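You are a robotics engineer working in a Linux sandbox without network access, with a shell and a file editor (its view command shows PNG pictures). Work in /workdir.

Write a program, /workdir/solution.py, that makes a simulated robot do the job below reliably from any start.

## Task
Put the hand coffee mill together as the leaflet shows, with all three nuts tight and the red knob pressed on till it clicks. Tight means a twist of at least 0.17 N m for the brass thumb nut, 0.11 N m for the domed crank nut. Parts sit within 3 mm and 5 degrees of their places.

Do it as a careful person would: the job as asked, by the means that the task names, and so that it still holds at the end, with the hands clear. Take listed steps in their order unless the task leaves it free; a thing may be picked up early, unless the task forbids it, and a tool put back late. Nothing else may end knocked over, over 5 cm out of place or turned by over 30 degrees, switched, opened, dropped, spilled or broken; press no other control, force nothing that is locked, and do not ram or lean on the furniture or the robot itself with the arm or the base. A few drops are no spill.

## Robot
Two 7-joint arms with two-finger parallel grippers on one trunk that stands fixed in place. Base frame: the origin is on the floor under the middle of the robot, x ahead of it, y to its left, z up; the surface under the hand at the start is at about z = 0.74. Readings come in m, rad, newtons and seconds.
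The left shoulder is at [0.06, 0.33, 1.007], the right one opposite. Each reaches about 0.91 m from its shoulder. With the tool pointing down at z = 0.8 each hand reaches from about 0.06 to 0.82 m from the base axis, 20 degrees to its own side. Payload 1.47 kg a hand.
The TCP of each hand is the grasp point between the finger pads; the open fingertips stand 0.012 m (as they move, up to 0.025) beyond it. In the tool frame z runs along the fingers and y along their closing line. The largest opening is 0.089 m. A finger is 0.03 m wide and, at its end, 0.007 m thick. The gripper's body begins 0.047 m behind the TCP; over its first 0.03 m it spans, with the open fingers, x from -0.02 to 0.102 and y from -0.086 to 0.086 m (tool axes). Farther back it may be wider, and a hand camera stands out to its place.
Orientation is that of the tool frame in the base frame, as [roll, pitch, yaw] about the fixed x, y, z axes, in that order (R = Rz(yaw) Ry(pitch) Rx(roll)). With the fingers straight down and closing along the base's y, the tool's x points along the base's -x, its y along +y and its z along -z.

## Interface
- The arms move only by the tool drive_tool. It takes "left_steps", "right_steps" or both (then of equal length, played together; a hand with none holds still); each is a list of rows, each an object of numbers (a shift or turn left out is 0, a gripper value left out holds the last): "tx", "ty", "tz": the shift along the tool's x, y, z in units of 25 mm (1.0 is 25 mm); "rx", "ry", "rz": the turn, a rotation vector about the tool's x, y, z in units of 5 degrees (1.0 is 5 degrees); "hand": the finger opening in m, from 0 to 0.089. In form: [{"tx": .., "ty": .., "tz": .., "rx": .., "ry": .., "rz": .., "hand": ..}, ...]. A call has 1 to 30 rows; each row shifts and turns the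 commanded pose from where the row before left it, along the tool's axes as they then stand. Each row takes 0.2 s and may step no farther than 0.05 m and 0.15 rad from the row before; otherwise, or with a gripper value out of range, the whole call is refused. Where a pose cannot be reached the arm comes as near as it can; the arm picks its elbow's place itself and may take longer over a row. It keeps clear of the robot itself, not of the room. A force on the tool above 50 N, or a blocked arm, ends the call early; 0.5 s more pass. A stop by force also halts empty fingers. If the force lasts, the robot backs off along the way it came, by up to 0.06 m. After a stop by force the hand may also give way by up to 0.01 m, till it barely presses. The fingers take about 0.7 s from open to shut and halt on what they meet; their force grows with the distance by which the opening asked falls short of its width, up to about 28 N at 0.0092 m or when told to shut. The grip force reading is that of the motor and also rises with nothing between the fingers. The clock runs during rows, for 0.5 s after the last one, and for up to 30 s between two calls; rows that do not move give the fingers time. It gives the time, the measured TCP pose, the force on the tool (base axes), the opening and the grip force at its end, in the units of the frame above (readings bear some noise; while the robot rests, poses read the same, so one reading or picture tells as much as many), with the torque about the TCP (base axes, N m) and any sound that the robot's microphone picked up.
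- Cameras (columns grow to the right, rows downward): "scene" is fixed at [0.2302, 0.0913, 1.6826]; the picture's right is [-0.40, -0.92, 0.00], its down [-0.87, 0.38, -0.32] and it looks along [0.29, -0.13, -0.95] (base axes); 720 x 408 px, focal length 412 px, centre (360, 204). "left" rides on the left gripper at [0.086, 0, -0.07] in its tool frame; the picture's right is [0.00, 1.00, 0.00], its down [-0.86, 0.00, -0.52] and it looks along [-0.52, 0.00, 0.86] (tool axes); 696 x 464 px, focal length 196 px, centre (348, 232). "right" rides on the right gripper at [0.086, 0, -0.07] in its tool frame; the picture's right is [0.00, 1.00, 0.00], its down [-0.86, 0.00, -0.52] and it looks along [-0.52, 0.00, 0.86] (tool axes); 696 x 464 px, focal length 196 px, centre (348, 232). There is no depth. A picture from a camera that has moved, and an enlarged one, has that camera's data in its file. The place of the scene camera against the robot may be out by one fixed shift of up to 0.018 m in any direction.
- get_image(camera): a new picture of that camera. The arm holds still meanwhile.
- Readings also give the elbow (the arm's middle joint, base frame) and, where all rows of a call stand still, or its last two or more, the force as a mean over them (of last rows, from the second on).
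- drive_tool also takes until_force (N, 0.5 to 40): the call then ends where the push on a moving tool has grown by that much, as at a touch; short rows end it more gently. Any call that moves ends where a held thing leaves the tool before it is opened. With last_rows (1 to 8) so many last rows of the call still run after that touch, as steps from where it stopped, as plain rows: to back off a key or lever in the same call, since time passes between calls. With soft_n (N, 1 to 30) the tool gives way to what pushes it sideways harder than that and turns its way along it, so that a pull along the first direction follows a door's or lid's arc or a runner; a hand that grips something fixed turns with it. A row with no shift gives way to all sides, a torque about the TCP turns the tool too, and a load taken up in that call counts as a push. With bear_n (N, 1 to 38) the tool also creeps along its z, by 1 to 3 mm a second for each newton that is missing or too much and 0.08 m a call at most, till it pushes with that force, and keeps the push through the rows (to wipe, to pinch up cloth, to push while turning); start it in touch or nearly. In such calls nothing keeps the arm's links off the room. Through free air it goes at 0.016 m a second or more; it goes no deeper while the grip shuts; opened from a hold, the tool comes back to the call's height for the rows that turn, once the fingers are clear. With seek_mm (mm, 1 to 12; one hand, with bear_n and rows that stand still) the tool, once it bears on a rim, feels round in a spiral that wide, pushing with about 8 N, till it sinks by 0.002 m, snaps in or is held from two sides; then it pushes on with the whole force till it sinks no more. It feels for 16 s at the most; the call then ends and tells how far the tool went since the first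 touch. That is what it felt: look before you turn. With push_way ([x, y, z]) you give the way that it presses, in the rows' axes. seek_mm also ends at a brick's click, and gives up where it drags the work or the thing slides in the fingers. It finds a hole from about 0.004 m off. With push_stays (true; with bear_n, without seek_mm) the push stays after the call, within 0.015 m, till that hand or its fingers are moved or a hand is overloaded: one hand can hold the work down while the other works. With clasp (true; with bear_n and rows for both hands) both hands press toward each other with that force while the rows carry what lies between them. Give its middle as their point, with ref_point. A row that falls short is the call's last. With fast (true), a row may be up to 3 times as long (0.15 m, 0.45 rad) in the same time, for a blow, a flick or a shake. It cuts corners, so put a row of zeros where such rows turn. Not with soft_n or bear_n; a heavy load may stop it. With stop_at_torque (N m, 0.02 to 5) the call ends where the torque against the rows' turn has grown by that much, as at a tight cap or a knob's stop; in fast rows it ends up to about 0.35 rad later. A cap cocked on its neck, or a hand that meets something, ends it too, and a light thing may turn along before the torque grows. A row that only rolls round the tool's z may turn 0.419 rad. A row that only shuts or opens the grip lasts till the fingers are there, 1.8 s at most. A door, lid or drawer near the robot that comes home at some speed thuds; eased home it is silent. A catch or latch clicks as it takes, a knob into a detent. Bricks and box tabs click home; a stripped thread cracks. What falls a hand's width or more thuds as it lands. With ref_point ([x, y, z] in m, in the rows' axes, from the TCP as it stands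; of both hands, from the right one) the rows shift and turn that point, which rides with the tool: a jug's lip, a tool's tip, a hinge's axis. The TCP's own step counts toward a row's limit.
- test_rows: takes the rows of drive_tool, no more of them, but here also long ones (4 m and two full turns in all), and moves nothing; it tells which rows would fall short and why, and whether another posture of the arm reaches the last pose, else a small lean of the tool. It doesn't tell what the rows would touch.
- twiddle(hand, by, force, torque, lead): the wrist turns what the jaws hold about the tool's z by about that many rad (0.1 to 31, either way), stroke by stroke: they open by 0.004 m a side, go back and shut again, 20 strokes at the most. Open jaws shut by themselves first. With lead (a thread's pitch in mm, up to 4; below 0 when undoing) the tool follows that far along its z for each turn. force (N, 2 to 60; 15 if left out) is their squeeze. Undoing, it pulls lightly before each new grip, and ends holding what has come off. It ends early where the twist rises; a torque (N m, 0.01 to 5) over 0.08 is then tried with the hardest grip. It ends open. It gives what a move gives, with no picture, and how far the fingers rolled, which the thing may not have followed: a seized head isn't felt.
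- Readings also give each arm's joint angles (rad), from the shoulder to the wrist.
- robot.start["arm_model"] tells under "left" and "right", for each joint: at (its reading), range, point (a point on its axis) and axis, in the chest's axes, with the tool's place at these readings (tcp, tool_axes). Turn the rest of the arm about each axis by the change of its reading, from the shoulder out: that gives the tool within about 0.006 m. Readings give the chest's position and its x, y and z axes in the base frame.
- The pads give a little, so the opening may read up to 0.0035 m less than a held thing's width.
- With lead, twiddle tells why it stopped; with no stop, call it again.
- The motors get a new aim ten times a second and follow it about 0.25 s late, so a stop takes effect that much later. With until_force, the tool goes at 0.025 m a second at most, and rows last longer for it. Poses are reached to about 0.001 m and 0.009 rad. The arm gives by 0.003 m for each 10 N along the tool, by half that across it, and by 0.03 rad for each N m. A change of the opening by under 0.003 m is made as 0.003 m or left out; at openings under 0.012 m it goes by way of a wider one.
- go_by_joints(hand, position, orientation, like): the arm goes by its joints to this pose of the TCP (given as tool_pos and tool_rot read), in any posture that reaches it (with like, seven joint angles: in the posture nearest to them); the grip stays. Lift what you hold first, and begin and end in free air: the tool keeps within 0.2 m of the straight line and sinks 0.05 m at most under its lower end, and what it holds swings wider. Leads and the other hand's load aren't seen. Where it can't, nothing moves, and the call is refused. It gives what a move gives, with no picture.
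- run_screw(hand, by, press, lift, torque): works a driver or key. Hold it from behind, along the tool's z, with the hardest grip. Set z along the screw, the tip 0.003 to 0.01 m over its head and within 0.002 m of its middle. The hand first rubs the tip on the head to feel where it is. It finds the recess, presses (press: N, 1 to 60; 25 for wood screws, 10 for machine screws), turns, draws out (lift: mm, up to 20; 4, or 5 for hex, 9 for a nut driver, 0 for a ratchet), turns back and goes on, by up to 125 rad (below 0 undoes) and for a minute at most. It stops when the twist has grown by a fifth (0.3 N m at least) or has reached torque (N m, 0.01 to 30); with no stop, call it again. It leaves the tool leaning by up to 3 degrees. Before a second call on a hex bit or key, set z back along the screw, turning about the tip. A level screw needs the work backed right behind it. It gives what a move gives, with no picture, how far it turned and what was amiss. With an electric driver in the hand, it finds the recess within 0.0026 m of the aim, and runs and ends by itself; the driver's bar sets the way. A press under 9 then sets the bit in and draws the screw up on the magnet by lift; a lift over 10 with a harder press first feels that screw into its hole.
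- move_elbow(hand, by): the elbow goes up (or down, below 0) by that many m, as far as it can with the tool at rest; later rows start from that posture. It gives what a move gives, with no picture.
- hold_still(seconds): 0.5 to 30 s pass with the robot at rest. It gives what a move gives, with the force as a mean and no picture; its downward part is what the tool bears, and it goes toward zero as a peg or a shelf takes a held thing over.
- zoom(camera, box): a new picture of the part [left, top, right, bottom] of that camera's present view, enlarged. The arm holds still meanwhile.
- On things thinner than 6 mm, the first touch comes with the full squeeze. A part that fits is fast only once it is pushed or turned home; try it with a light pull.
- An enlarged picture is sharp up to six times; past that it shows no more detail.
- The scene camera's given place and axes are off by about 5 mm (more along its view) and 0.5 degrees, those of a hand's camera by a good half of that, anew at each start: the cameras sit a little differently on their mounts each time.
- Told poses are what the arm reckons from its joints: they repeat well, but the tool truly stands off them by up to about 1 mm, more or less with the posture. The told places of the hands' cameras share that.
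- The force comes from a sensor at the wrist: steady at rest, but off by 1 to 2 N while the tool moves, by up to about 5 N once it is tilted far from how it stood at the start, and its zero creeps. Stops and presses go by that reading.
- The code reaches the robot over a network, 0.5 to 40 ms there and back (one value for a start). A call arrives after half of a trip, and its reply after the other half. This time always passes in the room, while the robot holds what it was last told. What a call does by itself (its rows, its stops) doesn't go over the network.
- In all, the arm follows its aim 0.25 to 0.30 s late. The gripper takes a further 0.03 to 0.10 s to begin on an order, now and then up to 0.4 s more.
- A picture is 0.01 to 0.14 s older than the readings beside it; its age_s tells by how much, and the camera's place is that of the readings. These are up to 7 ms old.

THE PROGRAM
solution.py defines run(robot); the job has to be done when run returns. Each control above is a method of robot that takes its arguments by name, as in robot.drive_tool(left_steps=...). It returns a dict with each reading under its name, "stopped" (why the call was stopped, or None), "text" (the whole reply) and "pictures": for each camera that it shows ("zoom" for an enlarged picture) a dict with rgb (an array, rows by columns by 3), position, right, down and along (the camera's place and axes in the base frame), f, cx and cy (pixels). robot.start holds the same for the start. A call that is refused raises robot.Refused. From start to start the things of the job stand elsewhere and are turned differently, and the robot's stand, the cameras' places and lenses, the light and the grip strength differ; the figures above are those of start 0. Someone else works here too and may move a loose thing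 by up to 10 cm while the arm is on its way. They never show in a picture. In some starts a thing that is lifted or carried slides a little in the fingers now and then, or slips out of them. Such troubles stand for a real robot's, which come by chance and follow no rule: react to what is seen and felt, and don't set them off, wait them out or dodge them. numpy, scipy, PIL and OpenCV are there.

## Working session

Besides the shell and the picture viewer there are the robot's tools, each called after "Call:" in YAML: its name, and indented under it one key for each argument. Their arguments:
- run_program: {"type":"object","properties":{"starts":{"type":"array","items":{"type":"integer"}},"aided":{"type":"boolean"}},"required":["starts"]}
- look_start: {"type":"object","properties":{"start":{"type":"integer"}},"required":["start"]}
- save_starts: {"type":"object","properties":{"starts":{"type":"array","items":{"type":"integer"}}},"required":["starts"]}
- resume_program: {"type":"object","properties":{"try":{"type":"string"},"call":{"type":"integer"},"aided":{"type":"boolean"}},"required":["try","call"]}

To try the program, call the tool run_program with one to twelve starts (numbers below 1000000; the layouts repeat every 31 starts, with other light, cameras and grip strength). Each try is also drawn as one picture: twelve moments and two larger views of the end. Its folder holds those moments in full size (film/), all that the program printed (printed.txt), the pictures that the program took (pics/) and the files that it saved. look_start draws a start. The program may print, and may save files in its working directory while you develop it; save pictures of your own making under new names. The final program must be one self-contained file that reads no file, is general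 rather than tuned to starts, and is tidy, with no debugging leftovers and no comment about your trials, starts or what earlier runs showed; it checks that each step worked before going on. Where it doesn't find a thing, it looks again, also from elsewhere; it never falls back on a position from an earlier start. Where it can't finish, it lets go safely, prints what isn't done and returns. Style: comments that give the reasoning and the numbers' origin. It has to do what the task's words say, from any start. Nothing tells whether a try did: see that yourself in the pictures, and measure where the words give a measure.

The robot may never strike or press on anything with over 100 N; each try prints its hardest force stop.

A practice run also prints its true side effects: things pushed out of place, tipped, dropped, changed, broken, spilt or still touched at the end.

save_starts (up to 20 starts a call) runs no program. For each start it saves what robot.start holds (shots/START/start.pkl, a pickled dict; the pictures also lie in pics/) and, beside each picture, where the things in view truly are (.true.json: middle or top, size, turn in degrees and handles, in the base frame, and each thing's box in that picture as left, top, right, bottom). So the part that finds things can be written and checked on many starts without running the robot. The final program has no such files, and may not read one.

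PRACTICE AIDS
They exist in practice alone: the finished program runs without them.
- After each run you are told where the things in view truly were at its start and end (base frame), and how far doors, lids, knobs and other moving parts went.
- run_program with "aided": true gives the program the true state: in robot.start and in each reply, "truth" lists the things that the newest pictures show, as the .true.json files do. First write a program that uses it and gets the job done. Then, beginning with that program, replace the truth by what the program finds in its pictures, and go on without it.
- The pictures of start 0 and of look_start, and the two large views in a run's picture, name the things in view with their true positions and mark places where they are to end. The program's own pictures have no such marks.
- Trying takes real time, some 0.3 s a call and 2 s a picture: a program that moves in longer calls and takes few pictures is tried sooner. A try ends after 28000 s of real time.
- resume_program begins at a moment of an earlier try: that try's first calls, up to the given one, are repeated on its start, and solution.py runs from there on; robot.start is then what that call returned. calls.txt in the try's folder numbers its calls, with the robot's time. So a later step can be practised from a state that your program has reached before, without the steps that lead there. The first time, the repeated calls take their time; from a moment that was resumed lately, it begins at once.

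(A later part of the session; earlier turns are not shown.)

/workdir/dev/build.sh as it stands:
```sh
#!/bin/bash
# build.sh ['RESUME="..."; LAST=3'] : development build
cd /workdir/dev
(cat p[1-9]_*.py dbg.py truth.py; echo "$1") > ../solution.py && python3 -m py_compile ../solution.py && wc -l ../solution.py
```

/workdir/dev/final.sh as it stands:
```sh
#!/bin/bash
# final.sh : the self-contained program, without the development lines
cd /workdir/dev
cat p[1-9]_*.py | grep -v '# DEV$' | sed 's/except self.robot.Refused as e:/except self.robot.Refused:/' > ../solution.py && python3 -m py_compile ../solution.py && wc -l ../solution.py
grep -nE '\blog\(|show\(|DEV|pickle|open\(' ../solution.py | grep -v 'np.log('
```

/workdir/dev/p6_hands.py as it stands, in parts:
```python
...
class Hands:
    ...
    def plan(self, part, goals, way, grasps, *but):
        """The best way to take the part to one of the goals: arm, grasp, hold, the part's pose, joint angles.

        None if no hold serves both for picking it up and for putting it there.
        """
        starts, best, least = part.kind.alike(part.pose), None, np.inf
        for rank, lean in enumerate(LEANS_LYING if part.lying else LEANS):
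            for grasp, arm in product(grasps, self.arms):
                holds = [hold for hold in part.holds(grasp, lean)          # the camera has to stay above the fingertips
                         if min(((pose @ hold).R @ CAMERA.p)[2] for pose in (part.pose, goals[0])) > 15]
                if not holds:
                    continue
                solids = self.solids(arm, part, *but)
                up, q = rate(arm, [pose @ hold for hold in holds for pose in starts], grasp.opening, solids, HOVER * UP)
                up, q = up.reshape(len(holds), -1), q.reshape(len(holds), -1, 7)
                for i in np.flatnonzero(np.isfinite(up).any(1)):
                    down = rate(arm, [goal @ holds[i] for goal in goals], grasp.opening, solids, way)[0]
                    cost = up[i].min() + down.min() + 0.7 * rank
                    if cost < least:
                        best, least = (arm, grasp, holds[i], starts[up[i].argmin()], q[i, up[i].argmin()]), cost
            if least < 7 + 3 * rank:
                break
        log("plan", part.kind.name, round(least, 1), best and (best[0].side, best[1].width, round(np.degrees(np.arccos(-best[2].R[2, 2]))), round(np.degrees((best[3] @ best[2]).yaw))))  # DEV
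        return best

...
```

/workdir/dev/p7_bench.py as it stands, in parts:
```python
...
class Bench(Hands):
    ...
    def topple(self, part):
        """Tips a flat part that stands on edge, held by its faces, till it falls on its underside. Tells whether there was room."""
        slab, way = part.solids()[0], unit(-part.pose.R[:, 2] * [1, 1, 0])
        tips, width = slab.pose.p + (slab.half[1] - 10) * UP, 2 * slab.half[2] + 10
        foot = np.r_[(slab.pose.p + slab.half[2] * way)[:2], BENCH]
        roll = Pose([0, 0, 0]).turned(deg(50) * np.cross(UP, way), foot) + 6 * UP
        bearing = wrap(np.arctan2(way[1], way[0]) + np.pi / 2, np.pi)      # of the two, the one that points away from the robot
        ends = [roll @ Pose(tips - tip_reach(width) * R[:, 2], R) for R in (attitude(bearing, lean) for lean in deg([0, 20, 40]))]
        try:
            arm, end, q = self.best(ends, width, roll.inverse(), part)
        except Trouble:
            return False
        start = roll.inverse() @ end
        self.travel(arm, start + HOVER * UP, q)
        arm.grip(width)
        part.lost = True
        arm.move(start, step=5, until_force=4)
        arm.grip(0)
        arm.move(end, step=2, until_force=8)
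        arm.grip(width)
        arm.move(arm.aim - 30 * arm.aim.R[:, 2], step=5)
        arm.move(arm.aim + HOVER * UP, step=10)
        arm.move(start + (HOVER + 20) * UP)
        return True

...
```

```bash
cd /workdir/dev; sed -i 's/turned(deg(50) \* np.cross(UP, way), foot)/turned(deg(45) * np.cross(UP, way), foot)/' p7_bench.py; (timeout 500 python3 t12.py 0 7 cran & timeout 500 python3 t12.py 18 25 cran & wait) 2>&1 | cut -c1-170; cat p2_vision.py
```

```text
18 crank [ 81.  22. 107.] tilt 168 pick:cran25 pick:cran12 pick:cran25 ok 20s
0 crank [-136. -156.   12.] tilt 90 topple0 drag topple0 drag topple0 drag topple0 drag topple0 drag topple0 drag topple0 drag topple0 drag FAIL the fingers cannot get at
<string>:1183: RuntimeWarning: invalid value encountered in arccos
1 crank [  75. -121.   22.] tilt 168  CRASH ceback (most recent call last):
  File "/workdir/dev/t12.py", line 49, in case
    try: job.fetch(p,kind.alike(job.mill@seats[kind][0]),seats[kind][1]); r='ok'
         ~~~~~~~~~^^^^^^^^^^^^^^^^^^^^^^^^^^^^^^^^^^^^^^^^^^^^^^^^^^^^^^
  File "<string>", line 1732, in fetch
  File "<string>", line 1703, in stand_up
  File "<string>", line 1183, in plan
ValueError: cannot convert float NaN to integer
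 1s
2 crank [-127.  107.   12.] tilt 90 topple0 drag topple1 pick:cran25 ok 8s
3 crank [-147.  102.   12.] tilt 90 topple1 pick:cran25 ok 3s
4 crank [-61. 162.  12.] tilt 90 topple1 pick:cran25 ok 3s
5 crank [-205.  170.   14.] tilt 0 pick:cran25 ok 2s
19 crank [ 67. -77.  23.] tilt 90 topple0 drag topple0 drag topple0 drag topple0 drag topple0 drag topple0 drag topple0 drag topple0 drag FAIL the fingers cannot get at t
6 crank [  -9. -128.   12.] tilt 90 topple0 drag topple0 drag topple0 drag topple0 drag topple0 drag topple0 drag topple0 drag topple0 drag FAIL the fingers cannot get at
20 crank [ -77. -129.   12.] tilt 90 topple0 drag topple0 drag topple0 drag topple0 drag topple0 drag topple0 drag topple0 drag topple0 drag FAIL the fingers cannot get a
21 crank [-24. 163.  12.] tilt 90 topple0 drag topple0 drag topple0 drag topple0 drag topple1 pick:cran25 ok 14s
22 crank [-158. -140.   12.] tilt 90 topple0 drag topple0 drag topple1 pick:cran25 ok 9s
23 crank [ -21. -126.   14.] tilt 0 pick:cran25 ok 1s
24 crank [-93. 151.  14.] tilt 0 pick:cran25 ok 1s


# ---------------------------------------------------------------- pictures

def hand_blocks(width):
    """The hand as boxes (low corner, high corner) in the tool frame, fingers first."""
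    h, tip = width / 2, tip_reach(width)
    finger = [((-15.5, h, tip - 18), (15.5, h + 7, tip + 1)),
              ((-15.5, h, tip - 38), (15.5, h + 12, tip - 18)),
              ((-19, h, -48), (19, h + 14, tip - 38))]
    # The outer link runs slantwise from the finger's root to an elbow beside the body.
    ys, zs = np.linspace(h + 12, 50 + 0.42 * width, 5), np.r_[np.linspace(tip - 38, -37 - 0.3 * width, 5)[:-1], -80]
    finger += [((-14, ys[k] - 10, zs[k + 1]), (14, ys[k + 1], zs[k])) for k in range(4)]
    mirrored = [((a[0], -b[1], a[2]), (b[0], -a[1], b[2])) for a, b in finger]
    body = [((-31, -53, -90), (31, 53, -47)), ((-38, -50, -150), (38, 50, -90)),
            ((-72, -28, -128), (-38, 28, -78))]
    return np.array(finger + mirrored + body, float)


class View:
    """A picture of a hand camera, with the place of the hand as it was taken."""

    def __init__(self, picture, arm):
        self.rgb, self.f = picture["rgb"], picture["f"]
        self.centre = np.array([picture["cx"], picture["cy"]]) - 0.5     # pixel indices
        self.tool, self.width, self.eye, self.wood = arm.tool, arm.width, arm.tool @ arm.camera, arm.wood
        self.screens = []          # solids or pieces that hide what lies behind them
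        # In the logarithm an edge is as strong in the arm's shadow as in full light.
        self.log = cv2.GaussianBlur(np.log(self.rgb.astype(np.float32) + 12), (0, 0), 0.9)

    def project(self, points, eye=None):
        v = (eye or self.eye).inward(points)
        return self.centre + self.f * v[..., :2] / np.maximum(v[..., 2:], 1)

    def sample(self, uv, image=None):
        uv = uv.astype(np.float32)
        return cv2.remap(self.log if image is None else image, uv[..., 0], uv[..., 1],
                         cv2.INTER_LINEAR, borderMode=cv2.BORDER_REPLICATE)

    def shows(self, points):
        """Which points lie in the picture and not behind the hand."""
        uv = self.project(points)
        seen = ((uv > 4) & (uv < np.array(self.rgb.shape[1::-1]) - 5)).all(1)
        eye = self.tool.inward(self.eye.p)
        ray = self.tool.inward(points) - eye + 1e-6
        for low, high in hand_blocks(self.width + 1)[:-2]:
            a, b = (low - [1, 0, 0] - eye) / ray, (high + [1, 0, 1] - eye) / ray
            enter, leave = np.minimum(a, b).max(1), np.maximum(a, b).min(1)
            seen &= (enter > leave) | (enter > 1) | (leave < 0)
        for screen in self.screens:
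            seen &= ~screen.holds(points[:, None] + unit(self.eye.p - points)[:, None] * np.arange(1.5, 170, 3)[:, None]).any(1)
        return seen

    def normals(self, points, tangents, eye=None):
        """Pixels of edge points, and the unit normals of the edges there."""
        uv = self.project(points, eye)
        along = unit(self.project(points + 0.05 * tangents, eye) - uv)
        return uv, np.c_[-along[:, 1], along[:, 0]]

    def nearest_edges(self, uv, normals, reach, rising=False):
        """Offset (pixels) and strength of the best edge within `reach` along each normal."""
        steps = np.arange(-int(2 * reach) - 2, int(2 * reach) + 3) / 2
        cut = self.sample(uv[:, None] + steps[None, :, None] * normals[:, None])
        slope = cut[:, 2:] - cut[:, :-2]
        slope = slope.mean(2).clip(0) if rising else np.sqrt((slope ** 2).mean(2))
        peak = (slope[:, 1:-1] >= slope[:, :-2]) & (slope[:, 1:-1] > slope[:, 2:])
        # Near edges are preferred, so that a strong neighbour does not draw the model off.
        k = (np.sqrt(slope[:, 1:-1]) * peak * np.exp(-0.7 * (steps[2:-2] / reach) ** 2)).argmax(1)
        i = np.arange(len(uv))
        before, at, after = slope[i, k], slope[i, k + 1], slope[i, k + 2]
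        shift = (0.25 * (before - after) / np.minimum(before - 2 * at + after, -1e-6)).clip(-0.5, 0.5)
        return steps[k + 2] + shift, at * peak[i, k]

    def tint(self, points):
        """The median colour at the points, as logarithms: red to green, green to blue, brightness."""
        colours = self.sample(self.project(points)[None])[0]
        return np.median(np.c_[-np.diff(colours), colours.mean(1)], 0)


def edge_field(image, blur, floor):
    """The gradient with its angle doubled, so that it is the same for light-to-dark and dark-to-light.

    Its length tends to 1 for slopes above `floor` (per pixel).
    """
    smooth, mean = cv2.GaussianBlur(image, (0, 0), blur), np.full((1, 3), 1 / 3)
    gx, gy = cv2.Sobel(smooth, -1, 1, 0, scale=1 / 8), cv2.Sobel(smooth, -1, 0, 1, scale=1 / 8)
    a, b = cv2.transform(gx * gx - gy * gy, mean), cv2.transform(2 * gx * gy, mean)
    size = cv2.magnitude(a, b) + floor ** 2
    return a / size, b / size


def robust_step(J, residuals, weights, scale, pull, widths):
    """One Gauss-Newton step with Cauchy weights and a prior that pulls by `pull`."""
    w = weights / (1 + (residuals / scale) ** 2)
    prior = 1 / np.square(widths)
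    return np.linalg.solve(J.T @ (J * w[:, None]) + np.diag(prior), J.T @ (w * residuals) + prior * pull)


# ---------------------------------------------------------------- camera calibration

def finger_outline(width):
    """Points, tangents and outward directions on the edges that the hand shows its camera."""
    h, tip = width / 2, tip_reach(width)
    lines = [((15, h + 2.8, tip), (15, h + 6.2, tip), (0, 0, 1), 6),                # tip
             ((15, h + 7, tip - 1.5), (15, h + 7, tip - 15.5), (0, 1, 0), 12),      # back, thin part
             ((15, h + 11.55, tip - 20), (15, h + 11.55, tip - 32), (0, 1, 0), 12),  # back, thick part
             ((9, h, tip + 1.2), (-9, h, tip + 1.2), (0, -1, 0), 12),               # end of the pad
             ((-15.5, h, tip - 5), (-15.5, h, tip - 30), (0, -1, 0), 14)]           # far side of the pad
    if width < 60:
        lines.append(((15, h + 9, tip - 18), (15, h + 10.8, tip - 18), (0, 0, 1), 6))   # step in the back
    if width < 30:
        lines.append(((29.9, h + 4, -47), (29.9, h + 14, -47), (-1, 0, 0), 16))     # rim of the white body
    rows = [np.c_[np.linspace(a, b, n), np.tile(unit(np.subtract(b, a)), (n, 1)), np.tile(out, (n, 1))]
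            for a, b, out, n in lines]
    rows = np.vstack(rows)
    rows = np.vstack([rows, rows * np.tile([1, -1, 1], 3)])
    return rows[:, :3], rows[:, 3:6], rows[:, 6:]


def camera_from_fingers(views):
    """The camera's true pose in the tool frame, and the share of finger edges that agree.

    The mount is off by several mm, far more than the fits allow. The black fingers stand at
    known places in the tool frame, right where parts are held, so they make the best gauge.
    """
    outlines = [finger_outline(view.width) for view in views]
    mount = lambda x: Pose(CAMERA.p + CAMERA.R @ x[:3], CAMERA.R @ spin(x[3:]))

    # A first guess: the shift that puts dark just inside the outline and light just outside.
    shifts = np.mgrid[-9:9.1:0.6, -9:9.1:0.6, -12:12.1:2].reshape(3, -1).T
    score = np.zeros(len(shifts))
    for view, (points, _, out) in zip(views, outlines):
        grey = cv2.GaussianBlur(view.log.mean(2), (0, 0), 2)
        keep = points[:, 2] > -40
        light, dark = (view.sample(view.project(side[None] - (shifts @ CAMERA.R.T)[:, None], CAMERA), grey)
                       for side in ((points + 0.8 * out)[keep], (points - 0.8 * out)[keep]))
        score += (light - dark).clip(-0.3, 0.3).sum(1)
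    x = np.r_[shifts[score.argmax()], 0, 0, 0]

    nudges = np.diag([0.01] * 3 + [1e-4] * 3)
    for reach in (10, 10, 7, 5, 4, 3, 3, 2, 2):
        J, offsets, weights = [], [], []
        for view, (points, tangents, out) in zip(views, outlines):
            uv, n = view.normals(points, tangents, mount(x))
            n *= np.sign(((view.project(points + 0.1 * out, mount(x)) - uv) * n).sum(1))[:, None]
            offset, strength = view.nearest_edges(uv, n, reach, rising=True)
            J.append(np.array([((view.project(points, mount(x + d)) - uv) * n).sum(1) / d.sum() for d in nudges]).T)
            offsets.append(offset)
            weights.append(strength > 0.04)
        offsets, weights = np.concatenate(offsets), np.concatenate(weights)
        x += robust_step(np.vstack(J), offsets, weights, reach / 3, -x, [4, 4, 8, 0.01, 0.01, 0.01])
    return mount(x), np.mean(weights & (np.abs(offsets) < 0.8))


def camera_from_parallax(camera, tools, sights):
    """Refines a camera by where it saw the middle of the mill's lid from several tool poses.

    The fingers leave open a slide along the line of sight and a tilt about their tips.
    Gives the camera and the largest disagreement that remains.
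    """
    tips = np.array([0, 0, 15.0])
    mount = lambda x: camera.turned(camera.R @ [x[0], x[1], 0], tips) + x[2] * unit(camera.p - tips)

    def errors(x):
        places = np.array([(tool @ mount(x)).outward(sight) for tool, sight in zip(tools, sights)])
        return np.r_[(places - places.mean(0))[:, :2].ravel(), (places[:, 2] - BENCH - LID) / 2]

    best = least_squares(errors, np.zeros(3), loss="soft_l1", f_scale=0.4)
    return mount(best.x), np.abs(best.fun).max()


# ---------------------------------------------------------------- shapes and their fitting

class Turned:
    """A turned piece: a closed profile of (radius, height) about an upright axis at `at`.

    `rims` are the corners whose circles show well from above; `flanks` are the corners from which a
    straight side runs to the next corner and shows as an outline. From the side or below, all count.
    """

    def __init__(self, profile, rims, flanks=(), at=(0, 0, 0)):
        self.profile, self.rims, self.flanks = np.array(profile, float), rims, flanks
        self.at = np.array(at, float)
        self.low = self.profile[:, 1].min()
        cells = np.round((self.profile - [0, self.low]) * 10).astype(np.int32)
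        solid = np.zeros(cells.max(0)[::-1] + 4, np.uint8)
        cv2.fillPoly(solid, [cells + [0, 1]], 1)
        self.solid = cv2.erode(solid, np.ones((3, 3), np.uint8)) > 0      # cells of 0.1 mm

    def holds(self, points):
        d = points - self.at
        i = np.round((d[..., 2] - self.low) * 10 + 1).astype(int).clip(0, self.solid.shape[0] - 1)
        j = np.round(np.hypot(d[..., 0], d[..., 1]) * 10).astype(int).clip(0, self.solid.shape[1] - 1)
        return self.solid[i, j]

    def edges(self, eye):
        eye, rims, flanks = eye - self.at, list(self.rims), self.flanks
        if unit(eye - self.low * UP)[2] < 0.55:
            rims = np.flatnonzero(self.profile[:, 0] > 0)
            flanks = np.flatnonzero((np.diff(self.profile[:, 1]) > 2) & (self.profile[1:, 0] > 0))
        points, tangents = [np.zeros((0, 3))], [np.zeros((0, 3))]
        for r, z in self.profile[rims]:
            a = np.linspace(0, 2 * np.pi, int(np.clip(5 * r, 24, 90)), endpoint=False)
            points.append(np.c_[r * np.cos(a), r * np.sin(a), np.full_like(a, z)])
            tangents.append(np.c_[-np.sin(a), np.cos(a), np.zeros_like(a)])
        for k in flanks:
            (r0, z0), (r1, z1) = self.profile[k], self.profile[k + 1]
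            # The outline lies where the surface's normal is square to the line of sight.
            cosine = (r0 + (eye[2] - z0) * (r1 - r0) / (z1 - z0)) / max(np.hypot(*eye[:2]), 1e-6)
            if abs(cosine) < 0.9:
                for a in np.arctan2(eye[1], eye[0]) + np.arccos(cosine) * np.array([1, -1]):
                    ends = r0 * heading(a) + z0 * UP, r1 * heading(a) + z1 * UP
                    line = np.linspace(*ends, int(np.clip(abs(z1 - z0), 6, 30)))[1:-1]
                    points.append(line)
                    tangents.append(np.tile(unit(ends[1] - ends[0]), (len(line), 1)))
        return np.vstack(points) + self.at, np.vstack(tangents)


class Block:
    """A box-shaped piece that hides what lies behind or in it."""

    def __init__(self, low, high):
        self.low, self.high = np.array(low) + 0.15, np.array(high) - 0.15

    def holds(self, points):
        return ((points > self.low) & (points < self.high)).all(-1)

    def edges(self, eye):
        return np.zeros((0, 3)), np.zeros((0, 3))


class Lines:
    """Straight edges, each given by its two ends."""

    def __init__(self, *lines):
        runs = [np.linspace(a, b, int(np.clip(np.linalg.norm(np.subtract(a, b)) / 2, 6, 30)))[1:-1] for a, b in lines]
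        self.points = np.vstack(runs)
        self.tangents = np.vstack([np.tile(unit(run[-1] - run[0]), (len(run), 1)) for run in runs])

    def holds(self, points):
        return np.zeros(points.shape[:-1], bool)

    def edges(self, eye):
        return self.points, self.tangents


class Moved:
    """A piece of another shape, at that shape's pose."""

    def __init__(self, piece, pose):
        self.piece, self.pose = piece, pose

    def holds(self, points):
        return self.piece.holds(self.pose.inward(points))

    def edges(self, eye):
        points, tangents = self.piece.edges(self.pose.inward(eye))
        return self.pose.outward(points), tangents @ self.pose.R.T


def visible_edges(shape, eye):
    """The edge points of a shape (a list of pieces) that an eye sees, all in the shape's frame."""
    points, tangents = map(np.vstack, zip(*(piece.edges(eye) for piece in shape)))
    sight = points[:, None] + unit(eye - points)[:, None] * np.geomspace(0.6, 130, 70)[:, None]
    free = ~np.any([piece.holds(sight).any(1) for piece in shape], 0)
    return points[free], tangents[free]


def edges_in(view, shape, pose):
    points, tangents = visible_edges(shape, pose.inward(view.eye.p))
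    points, tangents = pose.outward(points), tangents @ pose.R.T
    seen = view.shows(points)
    return points[seen], tangents[seen]


def matcher(view, pose, pitch):
    """A function that tells how well edge points match the picture, for each of their shifts; `pitch` is its grain."""
    blur = max(0.7 * pitch * view.f / view.eye.inward(pose.p)[2], 0.8)            # pixels
    field = np.dstack(edge_field(view.log, blur, 0.03 / blur))

    def match(points, tangents, shifts):
        _, n = view.normals(points, tangents)
        doubled = np.c_[n[:, 0] ** 2 - n[:, 1] ** 2, 2 * n[:, 0] * n[:, 1]]
        return (view.sample(view.project(points + shifts[:, None]), field) * doubled).sum(2).mean(1)
    return match


def slide_search(view, shape, poses, axes, reach):
    """Scores and poses, best first: each pose shifted along two axes to where its edges match best."""
    pitch = max(0.3, reach / 16)
    match, ticks = matcher(view, poses[0], pitch), np.arange(-reach, reach + 1e-6, pitch)
    shifts = np.stack(np.meshgrid(ticks, ticks), -1).reshape(-1, 2) @ axes
    results = [(0.0, poses[0])]
    for pose in poses:
        points, tangents = edges_in(view, shape, pose)
        if len(points) >= 12:
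            every = len(points) // 150 + 1
            score = match(points[::every], tangents[::every], shifts) - 0.03 * np.linalg.norm(shifts, axis=1) / reach
            results.append((score.max(), pose + shifts[score.argmax()]))
    return sorted(results, key=lambda result: -result[0])


def turn_search(view, shape, pose, reach):
    """The pose turned about the upright, by up to `reach`, to where its edges match best."""
    match, (points, tangents) = matcher(view, pose, 0.5), edges_in(view, shape, pose)
    score = lambda R: match((points - pose.p) @ R.T + pose.p, tangents @ R.T, np.zeros((1, 3)))[0]
    return Pose(pose.p, max(map(yawed, np.arange(-reach, reach, 0.006)), key=score) @ pose.R) if len(points) else pose


def fit(views, shape, pose, widths, search=0.0, frame=np.eye(3), pivot=(0, 0, 0), first=1.2):
    """The pose that lays the shape's edges on those in the pictures, and the share that agree.

    `widths` tells how far the pose may be off: three shifts along and three turns about the
    columns of `frame`, the turns round the shape's point `pivot`. With `search`, the shifts
    along the first two columns are tried out that far to begin with.
    """
    if search:
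        pose = slide_search(views[-1], shape, [pose], frame.T[:2], search)[0][1]
    widths, moved, support = np.maximum(widths, 1e-6), np.zeros(6), 0.0
    for reach in np.r_[first, first, np.geomspace(first, 0.3, 6), 0.3]:
        about = pose.outward(np.array(pivot, float))
        J, offsets, weights = [], [], []
        for view in views:
            points, tangents = edges_in(view, shape, pose)
            if len(points) < 12:
                continue
            scale = view.f / view.eye.inward(points)[:, 2].mean()
            uv, n = view.normals(points, tangents)
            offset, strength = view.nearest_edges(uv, n, max(reach * scale, 1.5))
            motions = [np.tile(axis, (len(points), 1)) for axis in frame.T]
            motions += [np.cross(axis, points - about) for axis in frame.T]
            J.append(np.array([((view.project(points + 1e-3 * m) - uv) * n).sum(1) for m in motions]).T * 1e3 / scale)
            offsets.append(offset / scale)
            weights.append(np.clip(strength / 0.02 - 0.5, 0, 1))
        if not J:
            return pose, 0.0
        J, offsets, weights = np.vstack(J), np.concatenate(offsets), np.concatenate(weights)
        # Neighbouring points share their errors, so all together count as good to 0.04 mm.
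        x = robust_step(J, offsets, weights / (0.04 ** 2 * len(offsets) / 2), reach / 2.5, -moved, widths)
        moved += x
        pose = pose.turned(frame @ x[3:], about) + frame @ x[:3]
        support = np.mean(weights * (np.abs(offsets) < max(0.2, 0.8 / scale)))
    return pose, support
```

```bash
cd /workdir/dev; sed -i 's/np.degrees(np.arccos(-best\[2\].R\[2, 2\]))/np.degrees(np.arccos(np.clip(-best[2].R[2, 2], -1, 1)))/' p6_hands.py; grep -c 'np.clip(-best' p6_hands.py; ./final.sh; python3 -m pyflakes ../solution.py 2>&1 | head; ./build.sh
```

```text
1
2085 ../solution.py
python3.13: No module named pyflakes
2218 ../solution.py
```

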